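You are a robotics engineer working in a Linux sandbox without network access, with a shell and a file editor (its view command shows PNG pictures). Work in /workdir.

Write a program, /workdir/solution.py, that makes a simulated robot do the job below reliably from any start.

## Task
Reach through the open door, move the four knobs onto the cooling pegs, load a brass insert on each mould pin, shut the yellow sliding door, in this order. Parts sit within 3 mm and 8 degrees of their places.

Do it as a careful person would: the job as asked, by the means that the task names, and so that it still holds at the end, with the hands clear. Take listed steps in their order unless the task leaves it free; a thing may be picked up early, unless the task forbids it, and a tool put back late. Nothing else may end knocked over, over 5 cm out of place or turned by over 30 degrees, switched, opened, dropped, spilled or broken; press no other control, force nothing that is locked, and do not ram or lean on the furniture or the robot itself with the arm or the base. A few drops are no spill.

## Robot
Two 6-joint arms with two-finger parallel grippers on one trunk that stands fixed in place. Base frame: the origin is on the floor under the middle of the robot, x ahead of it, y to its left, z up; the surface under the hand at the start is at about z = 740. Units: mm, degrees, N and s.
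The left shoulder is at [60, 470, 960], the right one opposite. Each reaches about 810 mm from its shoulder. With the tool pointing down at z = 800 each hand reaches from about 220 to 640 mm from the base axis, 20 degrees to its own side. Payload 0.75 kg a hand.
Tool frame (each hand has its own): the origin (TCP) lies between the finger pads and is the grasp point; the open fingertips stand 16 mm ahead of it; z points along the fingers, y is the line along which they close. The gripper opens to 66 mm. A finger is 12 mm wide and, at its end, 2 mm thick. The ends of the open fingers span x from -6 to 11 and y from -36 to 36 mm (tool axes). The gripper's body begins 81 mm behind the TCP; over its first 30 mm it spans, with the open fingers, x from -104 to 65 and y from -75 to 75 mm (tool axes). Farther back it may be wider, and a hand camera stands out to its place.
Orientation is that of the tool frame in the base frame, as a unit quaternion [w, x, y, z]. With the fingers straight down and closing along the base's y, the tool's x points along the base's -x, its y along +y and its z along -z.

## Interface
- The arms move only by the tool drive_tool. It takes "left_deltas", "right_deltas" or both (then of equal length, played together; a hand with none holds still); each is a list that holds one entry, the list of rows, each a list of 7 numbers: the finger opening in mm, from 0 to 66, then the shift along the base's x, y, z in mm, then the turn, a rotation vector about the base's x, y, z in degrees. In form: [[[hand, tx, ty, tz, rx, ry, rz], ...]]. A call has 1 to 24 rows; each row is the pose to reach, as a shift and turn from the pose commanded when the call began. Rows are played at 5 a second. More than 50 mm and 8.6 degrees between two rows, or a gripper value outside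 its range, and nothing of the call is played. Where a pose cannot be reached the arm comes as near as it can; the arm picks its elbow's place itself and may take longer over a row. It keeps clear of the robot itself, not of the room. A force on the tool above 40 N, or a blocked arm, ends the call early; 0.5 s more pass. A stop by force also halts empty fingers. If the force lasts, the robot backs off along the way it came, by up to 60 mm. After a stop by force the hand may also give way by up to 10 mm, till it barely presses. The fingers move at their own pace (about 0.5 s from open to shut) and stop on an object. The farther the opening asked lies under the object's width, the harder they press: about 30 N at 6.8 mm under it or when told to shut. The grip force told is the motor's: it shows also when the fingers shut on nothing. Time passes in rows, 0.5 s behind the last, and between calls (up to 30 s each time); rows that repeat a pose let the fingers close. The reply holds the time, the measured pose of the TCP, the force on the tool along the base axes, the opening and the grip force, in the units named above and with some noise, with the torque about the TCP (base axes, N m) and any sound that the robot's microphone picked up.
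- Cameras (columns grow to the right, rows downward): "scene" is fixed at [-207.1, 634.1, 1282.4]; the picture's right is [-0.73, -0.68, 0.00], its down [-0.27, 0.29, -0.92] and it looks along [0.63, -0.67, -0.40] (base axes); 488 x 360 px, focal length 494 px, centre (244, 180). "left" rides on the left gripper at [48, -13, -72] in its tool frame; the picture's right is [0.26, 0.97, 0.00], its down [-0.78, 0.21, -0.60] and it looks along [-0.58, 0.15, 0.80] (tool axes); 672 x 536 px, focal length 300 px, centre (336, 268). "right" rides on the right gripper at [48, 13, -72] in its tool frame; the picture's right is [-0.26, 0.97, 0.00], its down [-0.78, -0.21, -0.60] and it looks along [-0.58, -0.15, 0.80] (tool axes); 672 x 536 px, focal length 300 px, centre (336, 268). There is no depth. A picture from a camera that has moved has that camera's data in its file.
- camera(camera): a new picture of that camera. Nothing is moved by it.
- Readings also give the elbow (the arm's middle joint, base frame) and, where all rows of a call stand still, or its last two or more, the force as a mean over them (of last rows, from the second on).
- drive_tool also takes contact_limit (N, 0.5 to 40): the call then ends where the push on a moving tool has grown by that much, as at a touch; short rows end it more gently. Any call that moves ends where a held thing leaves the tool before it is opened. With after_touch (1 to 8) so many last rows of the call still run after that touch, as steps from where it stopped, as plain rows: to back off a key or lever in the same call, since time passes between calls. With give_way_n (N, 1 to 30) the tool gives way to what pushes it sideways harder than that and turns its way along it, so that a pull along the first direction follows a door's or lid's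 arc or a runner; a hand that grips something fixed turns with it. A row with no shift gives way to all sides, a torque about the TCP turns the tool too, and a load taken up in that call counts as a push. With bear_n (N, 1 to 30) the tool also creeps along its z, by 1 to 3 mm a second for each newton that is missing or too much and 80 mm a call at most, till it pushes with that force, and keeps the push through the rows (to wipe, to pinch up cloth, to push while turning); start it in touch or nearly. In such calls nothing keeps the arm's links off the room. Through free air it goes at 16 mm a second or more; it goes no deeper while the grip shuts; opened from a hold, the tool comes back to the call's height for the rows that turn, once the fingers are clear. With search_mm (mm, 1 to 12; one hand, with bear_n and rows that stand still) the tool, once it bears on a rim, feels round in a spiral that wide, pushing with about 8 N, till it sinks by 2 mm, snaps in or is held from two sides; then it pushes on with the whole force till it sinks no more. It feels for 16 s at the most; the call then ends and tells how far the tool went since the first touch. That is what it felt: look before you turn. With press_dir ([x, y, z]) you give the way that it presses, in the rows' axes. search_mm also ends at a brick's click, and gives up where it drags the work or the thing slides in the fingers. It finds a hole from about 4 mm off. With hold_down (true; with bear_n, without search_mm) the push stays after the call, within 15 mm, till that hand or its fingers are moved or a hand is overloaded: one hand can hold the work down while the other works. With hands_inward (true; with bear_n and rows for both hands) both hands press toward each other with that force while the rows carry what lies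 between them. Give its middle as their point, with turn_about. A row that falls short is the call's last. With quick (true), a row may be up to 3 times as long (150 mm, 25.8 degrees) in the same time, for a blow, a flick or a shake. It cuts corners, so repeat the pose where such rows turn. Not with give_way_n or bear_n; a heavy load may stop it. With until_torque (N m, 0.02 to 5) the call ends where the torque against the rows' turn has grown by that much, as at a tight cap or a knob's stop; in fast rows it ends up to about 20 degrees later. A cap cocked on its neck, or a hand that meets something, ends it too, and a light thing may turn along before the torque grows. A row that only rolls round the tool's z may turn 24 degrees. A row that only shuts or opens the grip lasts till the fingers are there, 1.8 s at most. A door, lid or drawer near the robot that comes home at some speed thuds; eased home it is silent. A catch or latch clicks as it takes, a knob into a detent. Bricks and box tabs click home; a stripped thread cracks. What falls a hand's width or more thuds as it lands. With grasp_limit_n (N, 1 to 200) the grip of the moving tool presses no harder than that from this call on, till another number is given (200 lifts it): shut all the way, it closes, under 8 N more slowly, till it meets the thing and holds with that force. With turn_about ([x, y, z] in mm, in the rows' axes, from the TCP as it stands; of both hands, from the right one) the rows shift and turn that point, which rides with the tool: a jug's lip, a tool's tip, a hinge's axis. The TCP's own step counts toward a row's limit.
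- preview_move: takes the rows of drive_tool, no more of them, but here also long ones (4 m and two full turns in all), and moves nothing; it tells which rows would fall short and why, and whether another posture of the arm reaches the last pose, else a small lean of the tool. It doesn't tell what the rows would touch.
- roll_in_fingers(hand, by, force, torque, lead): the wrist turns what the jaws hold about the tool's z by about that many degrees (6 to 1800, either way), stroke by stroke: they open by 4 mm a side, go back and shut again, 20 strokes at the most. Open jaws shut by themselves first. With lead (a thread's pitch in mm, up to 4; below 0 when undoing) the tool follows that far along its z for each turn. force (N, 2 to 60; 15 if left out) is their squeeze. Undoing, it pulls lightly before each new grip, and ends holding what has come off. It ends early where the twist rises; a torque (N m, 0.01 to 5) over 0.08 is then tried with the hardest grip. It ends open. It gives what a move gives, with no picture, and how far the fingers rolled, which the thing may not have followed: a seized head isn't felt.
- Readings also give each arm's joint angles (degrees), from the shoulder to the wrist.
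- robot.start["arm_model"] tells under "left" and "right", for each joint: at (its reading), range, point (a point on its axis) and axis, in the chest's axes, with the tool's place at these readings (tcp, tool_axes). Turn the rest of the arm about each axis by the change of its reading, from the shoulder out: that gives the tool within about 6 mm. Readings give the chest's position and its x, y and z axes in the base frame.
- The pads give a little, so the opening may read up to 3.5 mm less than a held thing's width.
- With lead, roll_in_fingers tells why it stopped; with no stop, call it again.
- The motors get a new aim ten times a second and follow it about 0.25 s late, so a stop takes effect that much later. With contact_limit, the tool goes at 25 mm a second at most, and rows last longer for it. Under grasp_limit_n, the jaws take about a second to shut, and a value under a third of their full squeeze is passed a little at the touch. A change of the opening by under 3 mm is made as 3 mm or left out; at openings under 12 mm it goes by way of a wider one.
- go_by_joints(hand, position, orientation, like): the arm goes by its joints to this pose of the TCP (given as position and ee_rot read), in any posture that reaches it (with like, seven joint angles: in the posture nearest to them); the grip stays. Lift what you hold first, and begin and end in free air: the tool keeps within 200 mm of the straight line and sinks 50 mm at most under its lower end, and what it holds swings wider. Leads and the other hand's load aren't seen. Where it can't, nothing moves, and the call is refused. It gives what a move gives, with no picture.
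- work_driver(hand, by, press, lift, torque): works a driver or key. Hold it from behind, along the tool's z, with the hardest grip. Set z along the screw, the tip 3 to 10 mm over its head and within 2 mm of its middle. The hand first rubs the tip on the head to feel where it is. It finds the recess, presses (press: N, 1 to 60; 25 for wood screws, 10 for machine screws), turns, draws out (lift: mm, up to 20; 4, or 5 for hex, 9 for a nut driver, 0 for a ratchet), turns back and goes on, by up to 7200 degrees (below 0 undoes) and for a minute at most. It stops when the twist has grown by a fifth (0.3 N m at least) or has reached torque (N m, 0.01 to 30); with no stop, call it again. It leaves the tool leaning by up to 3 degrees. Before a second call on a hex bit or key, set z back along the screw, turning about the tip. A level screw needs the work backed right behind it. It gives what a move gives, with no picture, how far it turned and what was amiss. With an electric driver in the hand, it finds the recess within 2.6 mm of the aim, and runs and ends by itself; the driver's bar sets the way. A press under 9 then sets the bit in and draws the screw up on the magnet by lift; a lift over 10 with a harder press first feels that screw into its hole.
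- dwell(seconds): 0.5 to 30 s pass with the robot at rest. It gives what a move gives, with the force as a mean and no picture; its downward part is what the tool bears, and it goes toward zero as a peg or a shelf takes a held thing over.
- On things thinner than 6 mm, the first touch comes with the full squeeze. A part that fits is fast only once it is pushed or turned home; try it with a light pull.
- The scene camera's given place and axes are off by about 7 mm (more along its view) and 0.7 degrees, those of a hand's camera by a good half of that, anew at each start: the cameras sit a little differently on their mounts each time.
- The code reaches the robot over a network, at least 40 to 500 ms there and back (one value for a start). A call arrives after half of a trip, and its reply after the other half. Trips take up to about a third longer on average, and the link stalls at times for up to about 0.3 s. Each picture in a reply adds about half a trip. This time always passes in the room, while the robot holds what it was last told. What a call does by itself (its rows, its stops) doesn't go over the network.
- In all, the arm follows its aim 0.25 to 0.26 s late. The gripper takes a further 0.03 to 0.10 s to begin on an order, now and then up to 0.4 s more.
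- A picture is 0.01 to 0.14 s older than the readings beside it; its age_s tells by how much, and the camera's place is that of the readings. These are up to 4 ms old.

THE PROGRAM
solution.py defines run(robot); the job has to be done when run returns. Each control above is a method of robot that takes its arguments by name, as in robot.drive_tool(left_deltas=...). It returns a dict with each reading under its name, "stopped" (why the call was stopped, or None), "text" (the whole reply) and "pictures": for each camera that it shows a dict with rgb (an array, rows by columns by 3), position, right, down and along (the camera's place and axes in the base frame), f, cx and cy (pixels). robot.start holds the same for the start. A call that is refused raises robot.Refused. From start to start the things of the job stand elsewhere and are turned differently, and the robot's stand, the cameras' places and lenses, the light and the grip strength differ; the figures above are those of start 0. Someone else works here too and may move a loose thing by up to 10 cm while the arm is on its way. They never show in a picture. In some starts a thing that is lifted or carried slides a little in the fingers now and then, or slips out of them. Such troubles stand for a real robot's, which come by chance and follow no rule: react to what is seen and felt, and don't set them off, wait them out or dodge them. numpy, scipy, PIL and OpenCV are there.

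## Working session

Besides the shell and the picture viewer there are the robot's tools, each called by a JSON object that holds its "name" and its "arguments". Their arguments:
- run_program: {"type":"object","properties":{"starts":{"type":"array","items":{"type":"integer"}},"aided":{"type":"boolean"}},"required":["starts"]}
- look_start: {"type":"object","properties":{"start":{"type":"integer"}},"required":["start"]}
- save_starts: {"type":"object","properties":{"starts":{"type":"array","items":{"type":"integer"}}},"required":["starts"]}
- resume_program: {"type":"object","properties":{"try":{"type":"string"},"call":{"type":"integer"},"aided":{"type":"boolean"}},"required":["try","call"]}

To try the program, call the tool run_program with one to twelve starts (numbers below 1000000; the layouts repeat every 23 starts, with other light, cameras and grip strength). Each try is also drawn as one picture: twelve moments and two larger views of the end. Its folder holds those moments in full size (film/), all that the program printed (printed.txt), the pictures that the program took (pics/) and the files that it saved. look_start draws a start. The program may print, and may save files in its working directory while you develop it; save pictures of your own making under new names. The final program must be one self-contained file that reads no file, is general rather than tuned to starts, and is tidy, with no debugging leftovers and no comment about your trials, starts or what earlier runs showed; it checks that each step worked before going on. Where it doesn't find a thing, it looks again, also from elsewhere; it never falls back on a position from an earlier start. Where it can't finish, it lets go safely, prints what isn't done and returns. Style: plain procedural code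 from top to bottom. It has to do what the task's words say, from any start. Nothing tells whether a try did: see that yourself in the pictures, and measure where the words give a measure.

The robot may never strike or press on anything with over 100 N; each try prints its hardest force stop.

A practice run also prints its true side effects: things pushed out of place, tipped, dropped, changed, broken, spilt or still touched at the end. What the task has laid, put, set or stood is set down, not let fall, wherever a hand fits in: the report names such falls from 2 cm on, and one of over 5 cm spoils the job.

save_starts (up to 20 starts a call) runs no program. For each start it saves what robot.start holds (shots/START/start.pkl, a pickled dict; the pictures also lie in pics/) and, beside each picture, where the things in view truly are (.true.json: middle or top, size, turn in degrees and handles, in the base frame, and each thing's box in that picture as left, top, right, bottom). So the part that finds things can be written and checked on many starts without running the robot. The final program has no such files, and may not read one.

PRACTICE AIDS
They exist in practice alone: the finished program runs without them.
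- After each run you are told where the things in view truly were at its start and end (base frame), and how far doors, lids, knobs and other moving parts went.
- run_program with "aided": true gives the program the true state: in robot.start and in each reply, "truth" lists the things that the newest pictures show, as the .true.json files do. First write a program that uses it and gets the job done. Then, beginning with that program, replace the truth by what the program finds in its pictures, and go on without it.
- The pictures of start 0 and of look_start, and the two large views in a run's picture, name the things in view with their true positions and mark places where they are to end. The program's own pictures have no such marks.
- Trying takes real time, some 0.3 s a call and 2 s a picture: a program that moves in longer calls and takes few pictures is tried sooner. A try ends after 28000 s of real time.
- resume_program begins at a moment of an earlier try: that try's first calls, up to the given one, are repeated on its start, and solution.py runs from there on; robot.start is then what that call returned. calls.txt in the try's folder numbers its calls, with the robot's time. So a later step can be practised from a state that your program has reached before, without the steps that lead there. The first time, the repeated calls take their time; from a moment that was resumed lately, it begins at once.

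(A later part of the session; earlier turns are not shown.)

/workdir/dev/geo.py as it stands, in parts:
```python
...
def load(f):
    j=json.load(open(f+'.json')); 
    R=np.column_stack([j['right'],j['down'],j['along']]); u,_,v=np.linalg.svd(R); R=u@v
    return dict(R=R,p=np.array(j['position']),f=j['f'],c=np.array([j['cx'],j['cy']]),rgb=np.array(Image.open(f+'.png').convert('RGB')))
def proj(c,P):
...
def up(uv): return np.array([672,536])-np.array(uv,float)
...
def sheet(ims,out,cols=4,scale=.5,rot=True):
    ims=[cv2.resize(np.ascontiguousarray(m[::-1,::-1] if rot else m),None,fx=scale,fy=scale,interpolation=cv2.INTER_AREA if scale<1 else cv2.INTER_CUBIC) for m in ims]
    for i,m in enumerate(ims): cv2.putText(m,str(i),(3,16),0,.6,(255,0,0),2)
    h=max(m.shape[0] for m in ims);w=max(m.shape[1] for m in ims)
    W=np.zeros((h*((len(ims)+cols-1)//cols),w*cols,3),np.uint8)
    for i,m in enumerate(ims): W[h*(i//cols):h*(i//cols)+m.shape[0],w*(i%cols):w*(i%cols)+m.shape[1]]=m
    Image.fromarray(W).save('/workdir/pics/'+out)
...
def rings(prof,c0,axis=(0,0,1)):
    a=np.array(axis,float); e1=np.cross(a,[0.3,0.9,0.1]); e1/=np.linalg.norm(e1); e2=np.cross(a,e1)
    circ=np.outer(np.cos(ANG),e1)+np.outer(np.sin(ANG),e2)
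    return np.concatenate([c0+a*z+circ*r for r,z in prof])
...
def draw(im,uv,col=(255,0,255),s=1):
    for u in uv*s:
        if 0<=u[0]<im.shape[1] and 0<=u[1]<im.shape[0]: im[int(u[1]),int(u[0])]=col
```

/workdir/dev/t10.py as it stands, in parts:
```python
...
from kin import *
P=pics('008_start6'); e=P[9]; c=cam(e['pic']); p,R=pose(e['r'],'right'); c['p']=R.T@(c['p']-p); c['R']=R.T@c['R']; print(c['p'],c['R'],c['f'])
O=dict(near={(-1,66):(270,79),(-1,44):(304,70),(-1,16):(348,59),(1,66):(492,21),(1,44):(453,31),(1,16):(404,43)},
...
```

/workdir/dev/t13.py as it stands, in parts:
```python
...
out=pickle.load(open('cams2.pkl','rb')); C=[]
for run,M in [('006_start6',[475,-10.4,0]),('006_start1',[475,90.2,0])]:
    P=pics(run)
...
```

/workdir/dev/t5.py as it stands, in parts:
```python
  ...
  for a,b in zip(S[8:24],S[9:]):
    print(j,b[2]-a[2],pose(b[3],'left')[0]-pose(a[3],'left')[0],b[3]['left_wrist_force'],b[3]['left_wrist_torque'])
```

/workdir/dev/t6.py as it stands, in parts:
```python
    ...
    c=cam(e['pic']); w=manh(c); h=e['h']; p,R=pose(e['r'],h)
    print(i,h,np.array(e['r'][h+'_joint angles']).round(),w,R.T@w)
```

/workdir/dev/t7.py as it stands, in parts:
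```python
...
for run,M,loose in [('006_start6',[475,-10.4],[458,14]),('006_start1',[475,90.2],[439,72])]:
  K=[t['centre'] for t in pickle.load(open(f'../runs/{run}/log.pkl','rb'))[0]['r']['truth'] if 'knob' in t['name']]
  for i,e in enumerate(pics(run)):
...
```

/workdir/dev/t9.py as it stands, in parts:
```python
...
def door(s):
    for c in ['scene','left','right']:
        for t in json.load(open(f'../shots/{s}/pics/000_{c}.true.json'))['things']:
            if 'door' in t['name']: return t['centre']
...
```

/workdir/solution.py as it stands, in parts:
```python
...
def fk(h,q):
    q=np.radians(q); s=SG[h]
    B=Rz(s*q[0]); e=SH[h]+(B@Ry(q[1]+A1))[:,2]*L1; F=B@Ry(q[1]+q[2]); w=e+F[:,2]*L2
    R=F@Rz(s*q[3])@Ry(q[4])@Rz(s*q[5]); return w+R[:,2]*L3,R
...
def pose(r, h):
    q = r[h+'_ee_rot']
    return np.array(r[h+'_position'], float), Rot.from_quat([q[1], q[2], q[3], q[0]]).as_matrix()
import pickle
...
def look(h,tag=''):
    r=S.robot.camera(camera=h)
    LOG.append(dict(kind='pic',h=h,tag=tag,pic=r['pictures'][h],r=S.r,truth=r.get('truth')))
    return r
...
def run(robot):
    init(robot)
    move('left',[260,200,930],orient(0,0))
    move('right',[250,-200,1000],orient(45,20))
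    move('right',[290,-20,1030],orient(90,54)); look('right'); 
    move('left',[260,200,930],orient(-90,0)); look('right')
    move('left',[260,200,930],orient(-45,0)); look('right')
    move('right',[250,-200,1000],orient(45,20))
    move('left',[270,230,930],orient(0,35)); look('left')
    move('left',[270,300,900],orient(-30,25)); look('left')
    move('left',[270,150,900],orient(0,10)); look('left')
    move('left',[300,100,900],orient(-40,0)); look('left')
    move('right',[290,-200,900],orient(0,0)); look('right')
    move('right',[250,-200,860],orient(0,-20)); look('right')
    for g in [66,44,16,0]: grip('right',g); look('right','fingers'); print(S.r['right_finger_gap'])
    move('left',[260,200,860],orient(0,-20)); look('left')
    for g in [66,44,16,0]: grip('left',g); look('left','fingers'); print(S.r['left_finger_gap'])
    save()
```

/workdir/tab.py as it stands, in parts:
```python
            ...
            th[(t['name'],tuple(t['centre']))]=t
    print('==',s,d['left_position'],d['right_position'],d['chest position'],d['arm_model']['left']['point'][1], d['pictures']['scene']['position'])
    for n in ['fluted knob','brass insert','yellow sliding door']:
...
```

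View /workdir/pics/m.png

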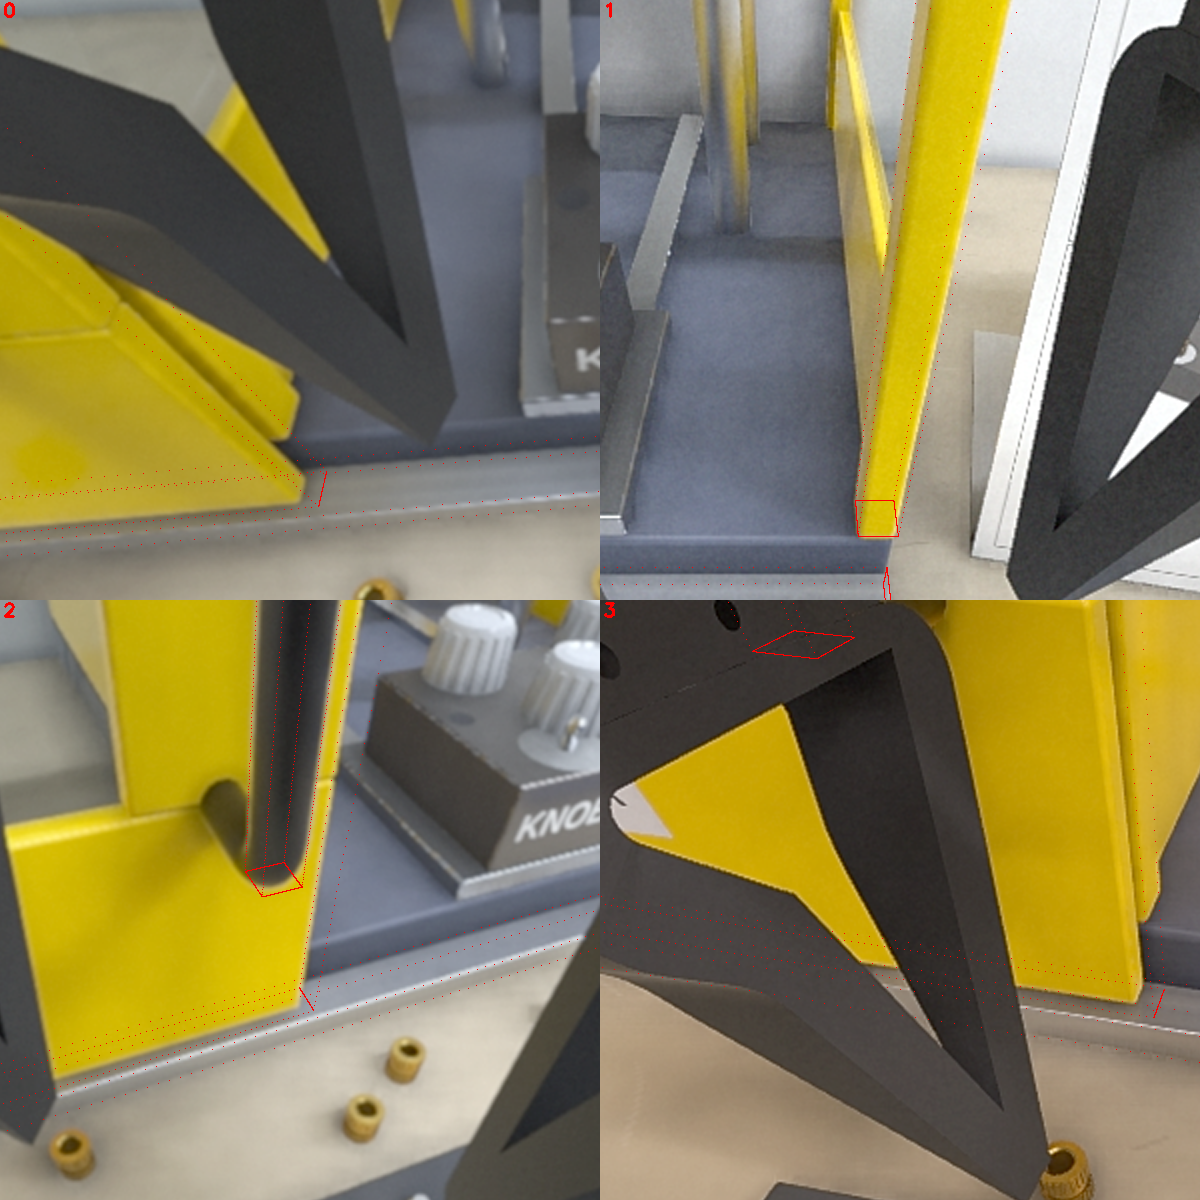

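```bash
mkdir -p /workdir/src; cd /workdir
cat > src/p1.py <<'E'
"""Take the four knobs off the mould, load a brass insert on each pin and shut the door.

The hand cameras see the machine's edges, which tell both where the machine stands and how far the
arms' readings are off. Every part is looked at again before it is gripped, while it is held and
after it is let go. Lengths are in mm, angles in degrees.
"""
from itertools import product
from types import SimpleNamespace

import cv2
import numpy as np
from scipy.linalg import block_diag
from scipy.sparse.csgraph import dijkstra
from scipy.spatial.transform import Rotation

UP = np.array([0.0, 0.0, 1.0])
HANDS = ("left", "right")

# ---------------------------------------------------------------------------------------------
# The equipment. x and y count from the middle of the mould, z from the floor. Each frame has its
# own shift and turn, which is measured; the machine's carries the others.
# ---------------------------------------------------------------------------------------------
FRAMES = ("machine", "mould", "cooling", "rack", "door")
TABLE_Z = 740.0
MOULD_Z = 835.0
PLATE_Z = 752.0
DOOR_TRAVEL = 395.0
HANDLE = np.array([-126.0, 235.0, 930.0])
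DISC_RADIUS = 24.0
PIN_RADIUS, PIN_TOP_RADIUS = 4.0, 2.6
PIN_HEIGHT = {"mould": 15.0, "cooling": 12.0, "rack": 12.0}
PINS = {
    "mould": [(x, y, MOULD_Z) for x in (42.0, -42.0) for y in (43.5, -43.5)],
    "cooling": [(-192.0, -190.4 + 70.5 * k, PLATE_Z) for k in (1.5, 0.5, -0.5, -1.5)],
    "rack": [(-191.0, 170.0 + 51.0 * k, PLATE_Z) for k in (1.5, 0.5, -0.5, -1.5)],
}

# Colour mixes (red, green, blue) that are higher inside an outline than outside.
YELLOW = np.array([0.5, 0.5, -1.0])
BLUISH = np.array([-1.0, 0.0, 1.0])
STEEL = np.array([-4.0, 0.0, 4.0])
BRIGHT = np.array([0.33, 0.34, 0.33])
REDDISH = np.array([1.0, 0.0, 0.0])
BRASS = np.array([1.2, 0.0, -2.0])
ANY_COLOUR = np.array([[0.33, 2.0, 1.0], [0.34, 0.0, -2.0], [0.33, -2.0, 1.0]])

# name: frame, lowest corner, highest corner, colour of the outline if it serves as a landmark
BOXES = {
    "table": ("machine", (-330, -1200, 700), (700, 1200, TABLE_Z), None),
    "sill": ("machine", (-91.5, -210, TABLE_Z), (-66, 600, 754), None),
    "bed": ("machine", (-67, -210.5, TABLE_Z), (440, 210.5, 777), None),
    "slide": ("mould", (-69.5, -97, 783), (69.5, 97, 792), None),
    "runners": ("machine", (-66, -91, 777), (400, 91, 784.5), None),
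    "mould": ("mould", (-62.5, -84.5, 792), (62.5, 84.5, MOULD_Z), None),
    "left panel": ("machine", (-47, 201, 777), (380, 206, 857.5), YELLOW),
    "right panel": ("machine", (-47, -206, 777), (380, -201, 857.5), YELLOW),
    "left pane": ("machine", (-47, 202, 860), (440, 206, 1300), None),
    "right pane": ("machine", (-47, -206, 860), (440, -202, 1300), None),
    "left post": ("machine", (-66.5, 195.5, 777), (-47, 210.5, 1300), YELLOW),
    "right post": ("machine", (-66.5, -210.5, 777), (-47, -195.5, 1300), YELLOW),
    "top rail": ("machine", (-100, -215, 1275), (-47, 610, 1320), None),
    "press": ("machine", (170, -150, 925), (420, 150, 1300), None),
    "door": ("door", (-87, 195, 758), (-75, 605, 1280), YELLOW),
    "handle": ("door", (-132, 229, 866), (-120, 241, 994), -YELLOW),
    "handle foot": ("door", (-126, 229, 864), (-87, 241, 876), None),
    "handle head": ("door", (-126, 229, 984), (-87, 241, 996), None),
    "cooling": ("cooling", (-234, -339.4, TABLE_Z), (-166, -41.4, PLATE_Z), BLUISH),
    "rack": ("rack", (-225, 61, TABLE_Z), (-176, 279, PLATE_Z), -BRIGHT),
}
SILL_EDGE = ("machine", (-91.5, -210, 754), (-40, 600, 754), STEEL)
# Room kept free for the leaflet stand beside the machine, and the robot's own deck (base frame).
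LEAFLET_ROOM = [((-150, -750, 740), (200, -225, 830)), ((-110, -750, 740), (200, -225, 920)),
                ((-50, -750, 740), (200, -225, 1010)), ((-215, -750, 740), (200, -400, 800))]
DECK = ((-220, -620, 780), (178, 620, 833))

# rings: (radius, height above the middle) of the part's convex outline; face: radius of its top
KNOB = SimpleNamespace(name="knob", rings=((22, -14), (19, 9), (15.5, 14)), half=14.0, radius=22.0,
                       colour=ANY_COLOUR, goal="cooling", opening=60.0, gaps=(33, 46), grip_at=0.0)
INSERT = SimpleNamespace(name="insert", rings=((8, -9), (8, 9)), half=9.0, radius=8.0,
                         colour=BRASS, goal="mould", opening=36.0, gaps=(10, 19), grip_at=3.0)
BORE_RADIUS = 4.6

# ---------------------------------------------------------------------------------------------
# The hand (tool frame). A finger's y counts outward from its gripping face.
# ---------------------------------------------------------------------------------------------
GRIP_POINT = np.array([3.0, 0.0, 10.0])
FINGER_EDGES = np.array([[(8.5, 0.0, 17.0), (0.0, 0.0, 15.5)],
                         [(0.0, 0.0, 15.5), (-29.0, 8.5, -50.0)],
                         [(8.5, 1.0, 17.0), (18.0, 18.0, -32.0)]])
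FINGER_PIECES = [np.array(p, float) for p in (
    [(8.5, 0, 17), (0, 0, 15.5), (8.5, 2, 17), (0, 2, 15.5), (-29, 8, -50), (-29, 25, -50),
     (17, 6, -33), (18, 19, -33), (15, 8, -55), (15, 25, -55)],
    [(x, y, z) for x, z in ((17, -33), (27, -42), (28, -48), (24, -56), (21, -66), (-29, -50),
                            (-25, -66)) for y in (6, 25)])]
# Half the dead band of each joint, and the joints' range with some room to spare.
PLAY = np.array([0.13, 0.78, 0.38, 0.15, 0.15, 0.15])
JOINT_LOW = np.array([-120.0, -60.0, 28.0, -150.0, 14.0, -165.0])
JOINT_HIGH = np.array([120.0, 66.0, 168.0, 150.0, 118.0, 165.0])


class GiveUp(Exception):
    """A step cannot be done."""


# ---------------------------------------------------------------------------------------------
# Geometry and kinematics
# ---------------------------------------------------------------------------------------------
def unit(v):
    return v / np.maximum(np.linalg.norm(v, axis=-1, keepdims=True), 1e-9)


def rotation(vector):
    return Rotation.from_rotvec(vector, degrees=True).as_matrix()


def rotation_vector(matrix):
    return Rotation.from_matrix(matrix).as_rotvec(degrees=True)


def about(axis, angle):
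    """Rotation matrices about the axis of that index, for an angle or an array of them."""
    angle = np.radians(angle)
    i, j = (axis + 1) % 3, (axis + 2) % 3
    matrix = np.zeros(np.shape(angle) + (3, 3))
    matrix[..., axis, axis] = 1.0
    matrix[..., i, i] = matrix[..., j, j] = np.cos(angle)
    matrix[..., j, i] = np.sin(angle)
    matrix[..., i, j] = -np.sin(angle)
    return matrix


def angle_between(a, b):
    return np.degrees(np.arccos(np.clip(np.sum(unit(a) * unit(b), axis=-1), -1, 1)))


def across(axis):
    """Two unit vectors square to the axis and to each other; the first is level."""
    first = unit(np.cross(UP, axis)) if abs(axis[2]) < 0.9999 else np.array([0.0, 1.0, 0.0])
    return np.array([first, np.cross(axis, first)])


def hand_attitude(yaw, lean):
    """Tool axes with the fingers closing level and leaning from straight down toward yaw."""
    return about(2, yaw) @ about(1, 180.0 - np.asarray(lean))


def chain(arm, q):
    """Elbow, wrist, TCP and tool axes for one or many sets of the six joint angles."""
    q = np.asarray(q, float)
    swing = about(2, arm.side * q[..., 0])
    elbow = arm.shoulder + (swing @ about(1, q[..., 1] + arm.crook))[..., 2] * arm.lengths[0]
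    forearm = swing @ about(1, q[..., 1] + q[..., 2])
    wrist = elbow + forearm[..., 2] * arm.lengths[1]
    axes = (forearm @ about(2, arm.side * q[..., 3]) @ about(1, q[..., 4])
            @ about(2, arm.side * q[..., 5]))
    return elbow, wrist, wrist + axes[..., 2] * arm.lengths[2], axes


def forward(arm, q):
    return chain(arm, q)[2:]


def inverse(arm, position, axes):
    """Joint angles for one or many tool poses, with the elbow up. Out of reach, the elbow is
    straight, which lies outside the joints' range."""
    upper, fore, hand = arm.lengths
    to_wrist = position - axes[..., 2] * hand - arm.shoulder
    heading = np.degrees(np.arctan2(to_wrist[..., 1], to_wrist[..., 0]))
    span = np.linalg.norm(to_wrist, axis=-1)
    aim = angle_between(to_wrist, UP)
    rise, drop = (np.degrees(np.arccos(np.clip((a * a + span ** 2 - b * b) / (2 * a * span), -1, 1)))
                  for a, b in ((upper, fore), (fore, upper)))
    rest = np.swapaxes(about(2, heading) @ about(1, aim + drop), -1, -2) @ axes
    return np.stack([arm.side * heading, aim - rise - arm.crook, rise + drop + arm.crook,
                     arm.side * np.degrees(np.arctan2(rest[..., 1, 2], rest[..., 0, 2])),
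                     np.degrees(np.arccos(np.clip(rest[..., 2, 2], -1, 1))),
                     arm.side * np.degrees(np.arctan2(rest[..., 2, 1], -rest[..., 2, 0]))], axis=-1)


def joints_near(arm, q, position, axes=None):
    """The joint angles nearest to q that give this position and, if given, these axes."""
    for _ in range(2):
        positions, attitudes = forward(arm, q + np.vstack([np.zeros(6), 0.01 * np.eye(6)]))
        misses = position - positions
        if axes is not None:
            misses = np.hstack([misses, 5 * rotation_vector(axes @ np.swapaxes(attitudes, 1, 2))])
        slope = (misses[0] - misses[1:]).T / 0.01
        q = q + np.linalg.solve(slope.T @ slope + 0.01 * np.eye(6), slope.T @ misses[0])
    return q


def picture_axes(picture):
    return Rotation.from_matrix(np.column_stack([picture[k] for k in ("right", "down", "along")])
                                ).as_matrix()


def take_reading(arm, reply):
    """Note an arm's joints and grip from a reply; the TCP's reading refines the joints'."""
    coarse = np.delete(np.array(reply[arm.name + "_joint angles"], float), 2)
    arm.q = joints_near(arm, coarse, np.array(reply[arm.name + "_position"], float))
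    arm.gap = float(reply[arm.name + "_finger_gap"])
    arm.force = np.array(reply[arm.name + "_wrist_force"], float)


def new_arm(start, name):
    model = start["arm_model"][name]
    shoulder, elbow, wrist = (np.array(model["point"][k], float) for k in (1, 3, 5))
    upper = elbow - shoulder
    outward = about(2, -np.sign(shoulder[1]) * model["at"][0])[:, 0]
    arm = SimpleNamespace(
        name=name, side=-np.sign(shoulder[1]), index=12 * HANDS.index(name),
        shoulder=shoulder + np.array(start["chest position"]),
        lengths=np.linalg.norm([upper, wrist - elbow, np.array(model["tcp"]) - wrist], axis=1),
        crook=np.degrees(np.arctan2(upper @ outward, upper[2])) - model["at"][1],
        slack=np.zeros(6), opening=66.0, held=None)
    take_reading(arm, start)
    position, axes = forward(arm, arm.q)
    picture = start["pictures"][name]
    arm.mount = (np.array(picture["position"]) - position) @ axes, axes.T @ picture_axes(picture)
    return arm


# ---------------------------------------------------------------------------------------------
# What is believed about the arms' errors and the equipment's place (a Kalman filter). For each
# arm: six joint offsets, the camera's shift and its turn; for each frame: x, y and turn.
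# ---------------------------------------------------------------------------------------------
def new_world(robot):
    arm_spread = [1.0, 1.0, 1.0, 2.5, 2.0, 2.5] + [3.5] * 3 + [0.3] * 3
    frame_spread = [30, 30, 5] + [3, 3, 0.5] + [4, 4, 0.7] * 2 + [1, 6, 0.05]
    return SimpleNamespace(
        robot=robot, arms=[new_arm(robot.start, name) for name in HANDS], parts=[],
        state=np.zeros(39), cov=np.diag(np.square(2 * arm_spread + frame_spread)),
        random=np.random.default_rng(0))


def frame_slice(frame):
    return slice(24 + 3 * FRAMES.index(frame), 27 + 3 * FRAMES.index(frame))


def frame_pose(state, frame):
    """Origin and axes of a frame in the base frame."""
    x, y, turn = state[frame_slice("machine")]
    origin, axes = np.array([x, y, 0.0]), about(2, turn)
    if frame != "machine":
        x, y, turn = state[frame_slice(frame)]
        origin, axes = origin + axes @ [x, y, 0.0], axes @ about(2, turn)
    return origin, axes


def placed(state, frame, points):
    origin, axes = frame_pose(state, frame)
    return origin + np.asarray(points, float) @ axes.T


def true_joints(world, arm):
    return arm.q + world.state[arm.index:arm.index + 6]


def tool_pose(world, arm):
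    return forward(arm, true_joints(world, arm))


def camera_at(state, view):
    """The camera of a view, with the errors of this state taken out."""
    errors = state[view.arm.index:view.arm.index + 12]
    position, axes = forward(view.arm, view.q + errors[:6])
    return SimpleNamespace(position=position + axes @ (view.arm.mount[0] + errors[6:9]),
                           axes=axes @ rotation(errors[9:]) @ view.arm.mount[1],
                           f=view.f, centre=view.centre, tool=(position, axes))


def fit_step(misses, estimate, prior, prior_cov, scale):
    """One robust Gauss-Newton step. misses(x) gives errors in units of their spread; those over
    scale count less and less. Returns the new estimate and its covariance."""
    now = misses(estimate)
    slope = np.array([(misses(estimate + 0.01 * d) - now) / 0.01 for d in np.eye(len(estimate))]).T
    stiffness = np.linalg.inv(prior_cov)
    step = np.zeros(len(estimate))
    for _ in range(6):
        weighted = slope.T / (1 + ((now + slope @ step) / scale) ** 2) ** 2
        cov = np.linalg.inv(weighted @ slope + stiffness)
        step = cov @ (stiffness @ (prior - estimate) - weighted @ now)
    return estimate + step, cov


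# ---------------------------------------------------------------------------------------------
# Distances to the equipment and the parts
# ---------------------------------------------------------------------------------------------
def pin_places(world, frame):
    return placed(world.state, frame, PINS[frame])


def solids(world, without=(), keep_free=True):
    """Boxes (origin, axes, middle, half size) and cones (middle, axis, half height, radius at the
    foot, radius at the top) of all that stands about, except the named boxes and given parts."""
    boxes = [(frame_pose(world.state, frame), low, high)
             for name, (frame, low, high, _) in BOXES.items() if name not in without]
    boxes.append(((np.zeros(3), np.eye(3)), *DECK))
    if keep_free:
        boxes += [(frame_pose(world.state, "machine"), low, high) for low, high in LEAFLET_ROOM]
    cones = [(foot + UP * height / 2, UP, height / 2, PIN_RADIUS, PIN_RADIUS)
             for frame, height in PIN_HEIGHT.items() if "pins" not in without
             for foot in pin_places(world, frame)]
    cones += [(p.centre, p.axis, p.kind.half, p.kind.radius, p.kind.rings[1][0])
              for p in world.parts
              if not any(p is other for other in (*without, *(a.held for a in world.arms)))]
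    return [(*pose, np.add(high, low) / 2, np.subtract(high, low) / 2)
            for pose, low, high in boxes], cones


def distance_to(obstacles, points):
    """Signed distance from each point to the nearest obstacle."""
    boxes, cones = obstacles
    flat = points.reshape(-1, 3)
    nearest = np.full(len(flat), np.inf)
    for origin, axes, middle, half in boxes:
        out = np.abs((flat - origin) @ axes - middle).T - half[:, None]
        nearest = np.minimum(nearest, np.sqrt((np.maximum(out, 0) ** 2).sum(0))
                             + np.minimum(out.max(0), 0))
    for middle, axis, half, foot, top in cones:
        offset = flat - middle
        along = offset @ axis
        radius = foot + (top - foot) * np.clip(0.5 + along / (2 * half), 0, 1)
        side = np.sqrt(np.maximum(np.einsum("ij,ij->i", offset, offset) - along ** 2, 0)) - radius
        end = np.abs(along) - half
        nearest = np.minimum(nearest, np.hypot(np.maximum(side, 0), np.maximum(end, 0))
                             + np.minimum(np.maximum(side, end), 0))
    return nearest.reshape(points.shape[:-1])


def floor_under(world, points):
    """Height of the surface that a part at each of these points would rest on."""
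    points = np.asarray(points, float)
    height = np.full(points.shape[:-1], TABLE_Z)
    for name in ("sill", "bed", "runners", "slide", "mould", "cooling", "rack"):
        frame, low, high, _ = BOXES[name]
        origin, axes = frame_pose(world.state, frame)
        local = ((points - origin) @ axes)[..., :2]
        over = np.all((local >= low[:2]) & (local <= high[:2]), axis=-1)
        height = np.where(over, np.maximum(height, high[2]), height)
    return np.where(points[..., 0] < DECK[1][0], DECK[1][2], height)


# ---------------------------------------------------------------------------------------------
# Pictures: outlines and the edges found along them
# ---------------------------------------------------------------------------------------------
def new_view(arm, picture):
    axes = picture_axes(picture) @ arm.mount[1].T
    q = joints_near(arm, arm.q, np.array(picture["position"]) - axes @ arm.mount[0], axes)
    rgb = np.asarray(picture["rgb"], np.float32)[..., :3]
    return SimpleNamespace(arm=arm, q=q, gap=arm.gap, f=float(picture["f"]),
                           centre=np.array([picture["cx"], picture["cy"]], float),
                           rgb=cv2.GaussianBlur(rgb, (0, 0), 0.7))


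def project(camera, points):
    local = (points - camera.position) @ camera.axes
    return camera.centre + camera.f * local[..., :2] / np.maximum(local[..., 2:], 1.0)


def rays_through(camera, pixels):
    flat = (pixels - camera.centre) / camera.f
    return unit(np.concatenate([flat, np.ones(flat.shape[:-1] + (1,))], axis=-1) @ camera.axes.T)


def sample(image, pixels, mode=cv2.INTER_LINEAR):
    """The image's values at pixels of any shape."""
    flat = np.clip(pixels.reshape(-1, 2) - 0.5, -9, 9999).astype(np.float32)
    grid = np.resize(flat, (len(flat) // 1000 + 1, 1000, 2))
    values = cv2.remap(image, grid, None, mode, borderMode=cv2.BORDER_REPLICATE)
    return values.reshape(-1, *image.shape[2:])[:len(flat)].reshape(pixels.shape[:-1] + image.shape[2:])


def finger_points(camera, gap, side, points):
    position, axes = camera.tool
    return position + ((points + [0, gap / 2, 0]) * [1, side, 1]) @ axes.T


def set_camera(world, view, rim=3):
    """Give the view its camera as now believed, and mark what the fingers leave free."""
    view.camera = camera_at(world.state, view)
    free = np.ones(view.rgb.shape[:2], np.uint8)
    for side, piece in product((-1, 1), FINGER_PIECES):
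        corners = project(view.camera, finger_points(view.camera, view.gap, side, piece))
        cv2.fillConvexPoly(free, cv2.convexHull(np.round(corners).astype(np.int32)), 0)
    free[[0, -1]] = free[:, [0, -1]] = 0
    view.free = cv2.erode(free, np.ones((2 * rim + 1, 2 * rim + 1), np.uint8))


def in_picture(view, points):
    ahead = (points - view.camera.position) @ view.camera.axes[:, 2] > 20
    return ahead & (sample(view.free, project(view.camera, points), cv2.INTER_NEAREST) > 0)


def in_sight(view, obstacles, points):
    """Which points no obstacle hides from the camera."""
    gone = np.zeros(len(points))
    length = np.linalg.norm(view.camera.position - points, axis=1)
    toward = unit(view.camera.position - points)
    seen = np.ones(len(points), bool)
    for _ in range(22):
        room = distance_to(obstacles, points + toward * np.minimum(gone, length)[:, None])
        seen &= (room > -0.7) | (gone == 0)
        gone += np.maximum(room, 2.5 + gone / 15)
    return seen


def circle(centre, axis, radius, count=40):
    turn = np.linspace(0, 2 * np.pi, count, endpoint=False)
    return centre + radius * np.column_stack([np.cos(turn), np.sin(turn)]) @ across(axis)


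def round_outline(camera, corners, count):
    """Points along the outline of a convex body, and the outward normals in the picture."""
    pixels = project(camera, corners)
    hull = cv2.convexHull(pixels.astype(np.float32), returnPoints=False)[:, 0]
    hull = np.append(hull, hull[0])
    run = np.append(0, np.cumsum(np.linalg.norm(np.diff(pixels[hull], axis=0), axis=1)))
    stops = np.linspace(0, run[-1], count, endpoint=False)
    points = np.column_stack([np.interp(stops, run, corners[hull, k]) for k in range(3)])
    pixels = project(camera, points)
    normals = unit(np.roll(pixels, 1, 0) - np.roll(pixels, -1, 0))[:, ::-1] * [1, -1]
    return points, normals * np.sign(np.sum((pixels - pixels.mean(0)) * normals))


def line_outline(camera, start, end, outward, count):
    """Points along a straight edge, and its normals in the picture on the outward side."""
    points = start + np.outer((np.arange(count) + 0.5) / count, end - start)
    pixels = project(camera, points)
    normals = unit(project(camera, points + unit(end - start)) - pixels)[:, ::-1] * [1, -1]
    side = np.sum((project(camera, points + outward) - pixels) * normals, axis=1)
    return points, normals * np.sign(side)[:, None]


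def box_outlines(camera, pose, low, high):
    """The edges of a box between a face that the camera sees and one that it doesn't."""
    origin, axes = pose
    eye = (camera.position - origin) @ axes
    corners = np.array([low, high], float)
    facing = np.array([eye < corners[0], eye > corners[1]])
    for k, a, b in product(range(3), (0, 1), (0, 1)):
        i, j = (k + 1) % 3, (k + 2) % 3
        if facing[a, i] != facing[b, j] and high[k] - low[k] > 25:
            ends, outward = corners.copy(), np.zeros(3)
            ends[:, i], ends[:, j] = corners[a, i], corners[b, j]
            outward[[i, j]] = 2 * a - 1, 2 * b - 1
            yield line_outline(camera, *(origin + ends @ axes.T), axes @ outward,
                               int((high[k] - low[k]) / 6))


def landmarks(state, camera):
    """The outlines of the equipment, each as frame, colour, points and normals."""
    marks = [(frame, colour, *edge) for frame, low, high, colour in (*BOXES.values(), SILL_EDGE)
             if colour is not None
             for edge in box_outlines(camera, frame_pose(state, frame), low, high)]
    rounds = [("mould", BRIGHT, foot, DISC_RADIUS, 60) for foot in PINS["mould"]]
    rounds += [(frame, REDDISH, foot + UP * PIN_HEIGHT[frame], PIN_TOP_RADIUS, 16)
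               for frame in ("cooling", "rack") for foot in PINS[frame]]
    for frame, colour, centre, radius, count in rounds:
        corners = placed(state, frame, circle(np.array(centre), UP, radius))
        if np.all((corners - camera.position) @ camera.axes[:, 2] > 20):
            points, normals = round_outline(camera, corners, count)
            whole = (frame != "mould") | (np.abs((points - placed(state, frame, UP))
                                                 @ frame_pose(state, frame)[1][:, 0]) < 60.5)
            marks.append((frame, colour, points[whole], normals[whole]))
    return marks


def contrast(inside, outside, colour):
    """How much more of a colour lies inside than outside, relative to the brightness."""
    step = (inside - outside) @ colour
    if colour.ndim == 2:
        step = np.linalg.norm(step, axis=-1)
    return step / ((inside + outside) @ BRIGHT / 2 + 25)


def outline_match(view, points, normals, colour, width):
    """For each point from -1 to 1, how well the picture shows an edge there; and which of the
    points lie in the picture."""
    pixels = project(view.camera, points)
    step = contrast(sample(view.rgb, pixels - width * normals),
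                    sample(view.rgb, pixels + width * normals), colour)
    return np.clip(step / 0.4, -1, 1), in_picture(view, points)


def find_edges(view, pixels, normals, colour, reach):
    """The best edge within reach along each normal: its pixel, and whether there is one."""
    offsets = np.arange(-reach - 2.5, reach + 2.6, 0.5)
    profile = sample(view.rgb, pixels[:, None] + offsets[:, None] * normals[:, None])
    inside = (profile[:, :-8] + profile[:, 1:-7] + profile[:, 2:-6] + profile[:, 3:-5]) / 4
    outside = (profile[:, 5:-3] + profile[:, 6:-2] + profile[:, 7:-1] + profile[:, 8:]) / 4
    level = profile.mean(1, keepdims=True)
    steps = contrast(level + (inside - outside) / 2, level - (inside - outside) / 2, colour)
    offsets = offsets[4:-4]
    best = 1 + np.argmax((steps * np.exp(-0.5 * (offsets / reach) ** 2))[:, 1:-1], axis=1)
    rows = np.arange(len(pixels))
    for _ in range(2):
        climb = np.sign(steps[rows, best + 1] - steps[rows, best - 1]).astype(int)
        best = np.clip(np.where(steps[rows, best + climb] > steps[rows, best], best + climb, best),
                       1, len(offsets) - 2)
    before, peak, after = (steps[rows, best + k] for k in (-1, 0, 1))
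    shift = offsets[best] + 0.25 * (after - before) / np.maximum(2 * peak - before - after, 1e-6)
    return pixels + shift[:, None] * normals, (peak > 0.1) & (peak >= np.maximum(before, after))


# ---------------------------------------------------------------------------------------------
# Measuring the camera's mount, the arms' errors and the equipment's place
# ---------------------------------------------------------------------------------------------
def finger_outlines(camera, gap):
    """The fingers' edges near their tips, as points and normals."""
    edges = []
    for side in (-1, 1):
        middle = finger_points(camera, gap, side, np.array([-2.0, 8.0, -15.0]))
        for edge, count in zip(FINGER_EDGES, (10, 30, 30)):
            start, end = finger_points(camera, gap, side, edge)
            edges.append(line_outline(camera, start, end, unit((start + end) / 2 - middle), count))
    return (np.concatenate(column) for column in zip(*edges))


def measure_mount(world, view):
    """Find how the camera sits on the hand from where it sees the open fingers."""
    shift = slice(view.arm.index + 6, view.arm.index + 9)
    camera = camera_at(world.state, view)
    points, normals = finger_outlines(camera, view.gap)
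    best = np.zeros(3)
    for spread, width in ((4.0, 4.0), (1.2, 2.0)):
        tries = best + spread * world.random.normal(size=(4000, 3))
        pixels = project(camera, points - (tries @ camera.tool[1].T)[:, None])
        step = contrast(sample(view.rgb, pixels - width * normals),
                        sample(view.rgb, pixels + width * normals), -BRIGHT)
        best = tries[np.argmax(np.clip(step, -0.3, 0.6).mean(1))]
    estimate = world.state.copy()
    estimate[shift] += best
    for reach in (5.0, 3.0):
        camera = camera_at(estimate, view)
        points, normals = finger_outlines(camera, view.gap)
        edges, found = find_edges(view, project(camera, points), normals, -BRIGHT, reach)

        def misses(state):
            camera = camera_at(state, view)
            points, _ = finger_outlines(camera, view.gap)
            return np.sum((project(camera, points) - edges) * normals, axis=1)[found] / 2.0

        estimate, cov = fit_step(misses, estimate, world.state, world.cov, reach / 4)
    good = np.sum(np.abs(misses(estimate)) < 0.75) > 0.55 * len(points)
    if good:
        world.state, world.cov = estimate, cov
    return good


def measure_attitude(world, view):
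    """Turn the camera till the picture's straight lines run along the machine's axes."""
    grey = (255 * (view.rgb @ BRIGHT / 255) ** 0.6).astype(np.uint8)
    lines = cv2.createLineSegmentDetector().detect(grey)[0].reshape(-1, 2, 2) + 0.5
    lengths = np.linalg.norm(lines[:, 0] - lines[:, 1], axis=1)
    lines, weights = lines[lengths > 25], np.minimum(lengths[lengths > 25], 120)

    def planes(state):
        rays = rays_through(camera_at(state, view), lines)
        return unit(np.cross(rays[:, 0], rays[:, 1])) @ frame_pose(state, "machine")[1]

    normals, best = planes(world.state), np.zeros(3)
    for spread, sharpness in (((7, 7, 20), 0.02), ((1.5, 1.5, 1.5), 0.006)):
        tries = best + world.random.uniform(-1, 1, (12000, 3)) * spread
        off = np.abs(rotation(tries) @ normals.T).min(1)
        best = tries[np.argmax(np.exp(-(off / sharpness) ** 2) @ weights)]

    def attitude(state):
        return frame_pose(state, "machine")[1].T @ camera_at(state, view).axes

    seen, estimate = rotation(best) @ attitude(world.state), world.state
    for _ in range(2):
        estimate, cov = fit_step(lambda s: rotation_vector(attitude(s) @ seen.T) / 0.4,
                                 estimate, world.state, world.cov, 1e3)
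    world.state, world.cov = estimate, cov


def search_frame(world, views, frame, xs, ys, step):
    """Move a frame to where its outlines fit the views best, near any of these shifts."""
    index = frame_slice(frame).start
    nearby = np.array(list(product(np.linspace(-step / 2, step / 2, 11), repeat=2)))
    best = (-np.inf, None)
    for node in product(xs, ys):
        state = world.state.copy()
        state[index:index + 2] = node
        shifts = np.pad(nearby, ((0, 0), (0, 1))) @ frame_pose(state, frame)[1].T
        score = np.zeros(len(nearby))
        for view in views:
            for own, colour, points, normals in landmarks(state, view.camera):
                if frame in ("machine", own):
                    match, shown = outline_match(view, points[::2] + shifts[:, None], normals[::2],
                                                 colour, 4.0)
                    score += np.sum((match - 0.2) * shown, axis=1)
        best = max(best, (score.max(), tuple(node + nearby[np.argmax(score)])))
    world.state[index:index + 2] = best[1]


def measure_place(world, view, reaches=(9.0, 5.0, 3.0)):
    """Fit the equipment's outlines to a view. Returns how many points of each frame fit, and how
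    many should have."""
    drift = np.zeros(len(world.state))
    drift[frame_slice("mould").start:] = [0.2, 0.2, 0.02] * 3 + [0.1, 0.5, 0.0]
    world.cov = world.cov + np.diag(drift ** 2)
    set_camera(world, view)
    obstacles = solids(world, keep_free=False)
    if view.arm.held:
        part = view.arm.held
        obstacles[1].append((part.centre, part.axis, part.kind.half + 2, *[part.kind.radius + 2] * 2))
    marks = landmarks(world.state, view.camera)
    points, normals = (np.concatenate([m[k] for m in marks]) for k in (2, 3))
    owner = np.concatenate([np.full(len(m[2]), k) for k, m in enumerate(marks)])
    shown = in_picture(view, points)
    shown[shown] = in_sight(view, obstacles, points[shown])
    points, normals, owner = points[shown], normals[shown], owner[shown]
    frames = np.array([FRAMES.index(m[0]) for m in marks])[owner]

    def poses(state):
        origins, axes = zip(*(frame_pose(state, frame) for frame in FRAMES))
        return np.array(origins)[frames], np.array(axes)[frames]

    origins, axes = poses(world.state)
    local = np.einsum("ni,nij->nj", points - origins, axes)

    def pixels(state):
        origins, axes = poses(state)
        return project(camera_at(state, view), origins + np.einsum("nij,nj->ni", axes, local))

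    def misses(state):
        return np.sum((pixels(state) - edges) * normals, axis=1)[found] / 1.5

    estimate = world.state
    for reach in reaches:
        edges, found = pixels(estimate), np.zeros(len(points), bool)
        for k in np.unique(owner):
            own = owner == k
            edges[own], found[own] = find_edges(view, edges[own], normals[own], marks[k][1], reach)
        estimate, cov = fit_step(misses, estimate, world.state, world.cov, reach / 3)
    world.state, world.cov = estimate, cov
    set_camera(world, view)
    fitting = frames[found][np.abs(misses(estimate)) < 1.0]
    view.debug = (pixels(estimate), edges, found, normals, points, owner, marks)
    return {frame: (int(np.sum(fitting == k)), int(np.sum(frames == k)))
            for k, frame in enumerate(FRAMES)}


def loosen_arm(world, arm, way):
    """An arm's errors change a little as its posture does."""
    joints = np.arange(arm.index, arm.index + 6)
    world.cov[joints, joints] += np.square([0.04, 0.08, 0.08, 0.1, 0.1, 0.1]) * min(way / 60, 2)
E
cat > dev/off.py <<'E'
import sys,pickle,time,json,glob
import numpy as np
from geo import sheet,draw,pics,Image,cv2
from types import SimpleNamespace
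for f in sorted(glob.glob('/workdir/src/p[0-9].py')): exec(compile(open(f).read(),f,'exec'))
np.set_printoptions(precision=2,suppress=True,linewidth=170)
def start(s): return pickle.load(open(f'/workdir/shots/{s}/start.pkl','rb'))
def truth(s):
    th={}
    for c in ['scene','left','right']:
        for t in json.load(open(f'/workdir/shots/{s}/pics/000_{c}.true.json'))['things']: th[(t['name'],tuple(t['centre']))]=t
    return list(th.values())
def show(view,s=1):
    im=cv2.resize(np.clip(255*(view.rgb/255)**.75,0,255).astype(np.uint8),None,fx=s,fy=s,interpolation=cv2.INTER_CUBIC)
    if hasattr(view,'free'):
        cs,_=cv2.findContours(view.free,cv2.RETR_LIST,cv2.CHAIN_APPROX_NONE)
        for c in cs: draw(im,c[::3,0]+.5,(0,200,255),s)
    if hasattr(view,'debug'):
        px,ed,fo,no=view.debug[:4]; ok=fo&(abs(((px-ed)*no).sum(1))<1.5)
        for p,o in zip(px*s,ok): cv2.circle(im,(int(p[0]),int(p[1])),1,(0,255,0) if o else (255,0,0),-1)
    return im
E
cat > dev/t14.py <<'E'
from off import *
from scipy.optimize import least_squares
# finger edges: fit over many start pictures
V=[]
for s in range(0,40):
    w=new_world(SimpleNamespace(start=start(s)))
    for a in w.arms:
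        v=new_view(a,w.robot.start['pictures'][a.name]); V.append((w,v))
for run in ['006_start6','006_start1','008_start6']:
    L=pickle.load(open(f'../runs/{run}/log.pkl','rb')); w=new_world(SimpleNamespace(start=L[0]['r']))
    for e in L:
        if e.get('tag')=='fingers' and e['r'][e['h']+'_finger_gap']>40:
            a=w.arms[HANDS.index(e['h'])]; take_reading(a,e['r']); V.append((w,new_view(a,e['pic'])))
print(np.mean([v.arm.mount[0]*[1,v.arm.side,1] for w,v in V],0),np.std([v.arm.mount[0]*[1,v.arm.side,1] for w,v in V],0))
cov0=V[0][0].cov.copy()*0+new_world(SimpleNamespace(start=start(0))).cov
for it in range(3):
    G=[];M=[]
    for w,v in V:
        w.state=np.zeros(39); w.cov=cov0.copy(); g=measure_mount(w,v); G.append(g)
        if g:
            c=camera_at(w.state,v); P,N=finger_outlines(c,v.gap); E,F=find_edges(v,project(c,P),N,-BRIGHT,4.); M.append((w,v,w.state.copy(),E,F,N))
    S=np.array([m[2][m[1].arm.index+6:m[1].arm.index+12] for m in M]); print(np.mean(G),S.mean(0),S.std(0))
    FE0=FINGER_EDGES.copy()
    def res(x):
        global FINGER_EDGES
        FINGER_EDGES=FE0+x[:18].reshape(3,2,3); r=[x[:18]/1.]
        for w,v,st,E,F,N in M:
            c=camera_at(st,v); P,_=finger_outlines(c,v.gap); r.append(((project(c,P)-E)*N).sum(1)[F]/3)
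        return np.concatenate(r)
    s=least_squares(res,np.zeros(18),loss='cauchy',f_scale=.4,max_nfev=6); r=res(s.x)*3; print('med',np.median(abs(r)))
    m=S.mean(0)[:3]*[1,0,1]; FINGER_EDGES=FINGER_EDGES-m; print(FINGER_EDGES.round(1).tolist())
ims=[]
for w,v,st,E,F,N in M[::9][:6]:
    w.state=st; set_camera(w,v); im=show(v); P,_=finger_outlines(v.camera,v.gap); draw(im,project(v.camera,P),(255,0,0)); ims.append(im[130:])
print(S[-10:])
sheet(ims,'m.png',2,1,False)
E
cd dev; time python3 t14.py
```

```text
[ 48.36  12.95 -71.42] [0.98 0.88 0.46]
0.5217391304347826 [-1.09  0.06 -3.27 -0.05  0.27 -0.02] [3.04 2.3  3.97 0.22 0.11 0.11]
med 0.7776982190424998
[[[9.6, 0.0, 20.3], [1.1, 0.0, 18.8]], [[1.1, 0.0, 18.8], [-27.9, 8.5, -46.7]], [[9.6, 1.0, 20.3], [19.1, 18.0, -28.7]]]
0.5434782608695652 [-0.75  0.13 -3.58 -0.05  0.27 -0.02] [3.29 2.38 3.98 0.23 0.11 0.11]
med 0.7944404905184765
[[[10.3, 0.0, 23.9], [1.8, 0.0, 22.4]], [[1.8, 0.0, 22.4], [-27.2, 8.5, -43.1]], [[10.3, 1.0, 23.9], [19.8, 18.0, -25.1]]]
0.5434782608695652 [-0.91 -0.01 -3.36 -0.04  0.27 -0.02] [3.12 2.26 3.76 0.22 0.11 0.11]
med 0.787250975978139
[[[11.2, 0.0, 27.2], [2.7, 0.0, 25.7]], [[2.7, 0.0, 25.7], [-26.3, 8.5, -39.8]], [[11.2, 1.0, 27.2], [20.7, 18.0, -21.8]]]
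[[ -0.86   2.76  -4.46  -0.49   0.18   0.18]
 [ -1.73   2.72  -2.89  -0.29   0.35  -0.04]
 [ -0.13   0.14  -9.66   0.33   0.03  -0.12]
 [ -1.14   0.02  -8.84   0.13   0.28   0.07]
 [  0.99  -0.94  -4.86   0.14   0.29  -0.08]
 [  2.41  -2.39  -7.52  -0.42   0.22   0.14]
 [ -1.17   0.04  -8.51   0.15   0.29   0.07]
 [ -0.29   0.18 -10.24   0.29   0.13  -0.09]
 [ -1.73   2.8   -1.85  -0.15   0.24  -0.05]
 [ -0.88   2.82  -4.27  -0.37   0.15   0.14]]
real	0m33.348s
user	0m31.039s
sys	0m4.764s
```

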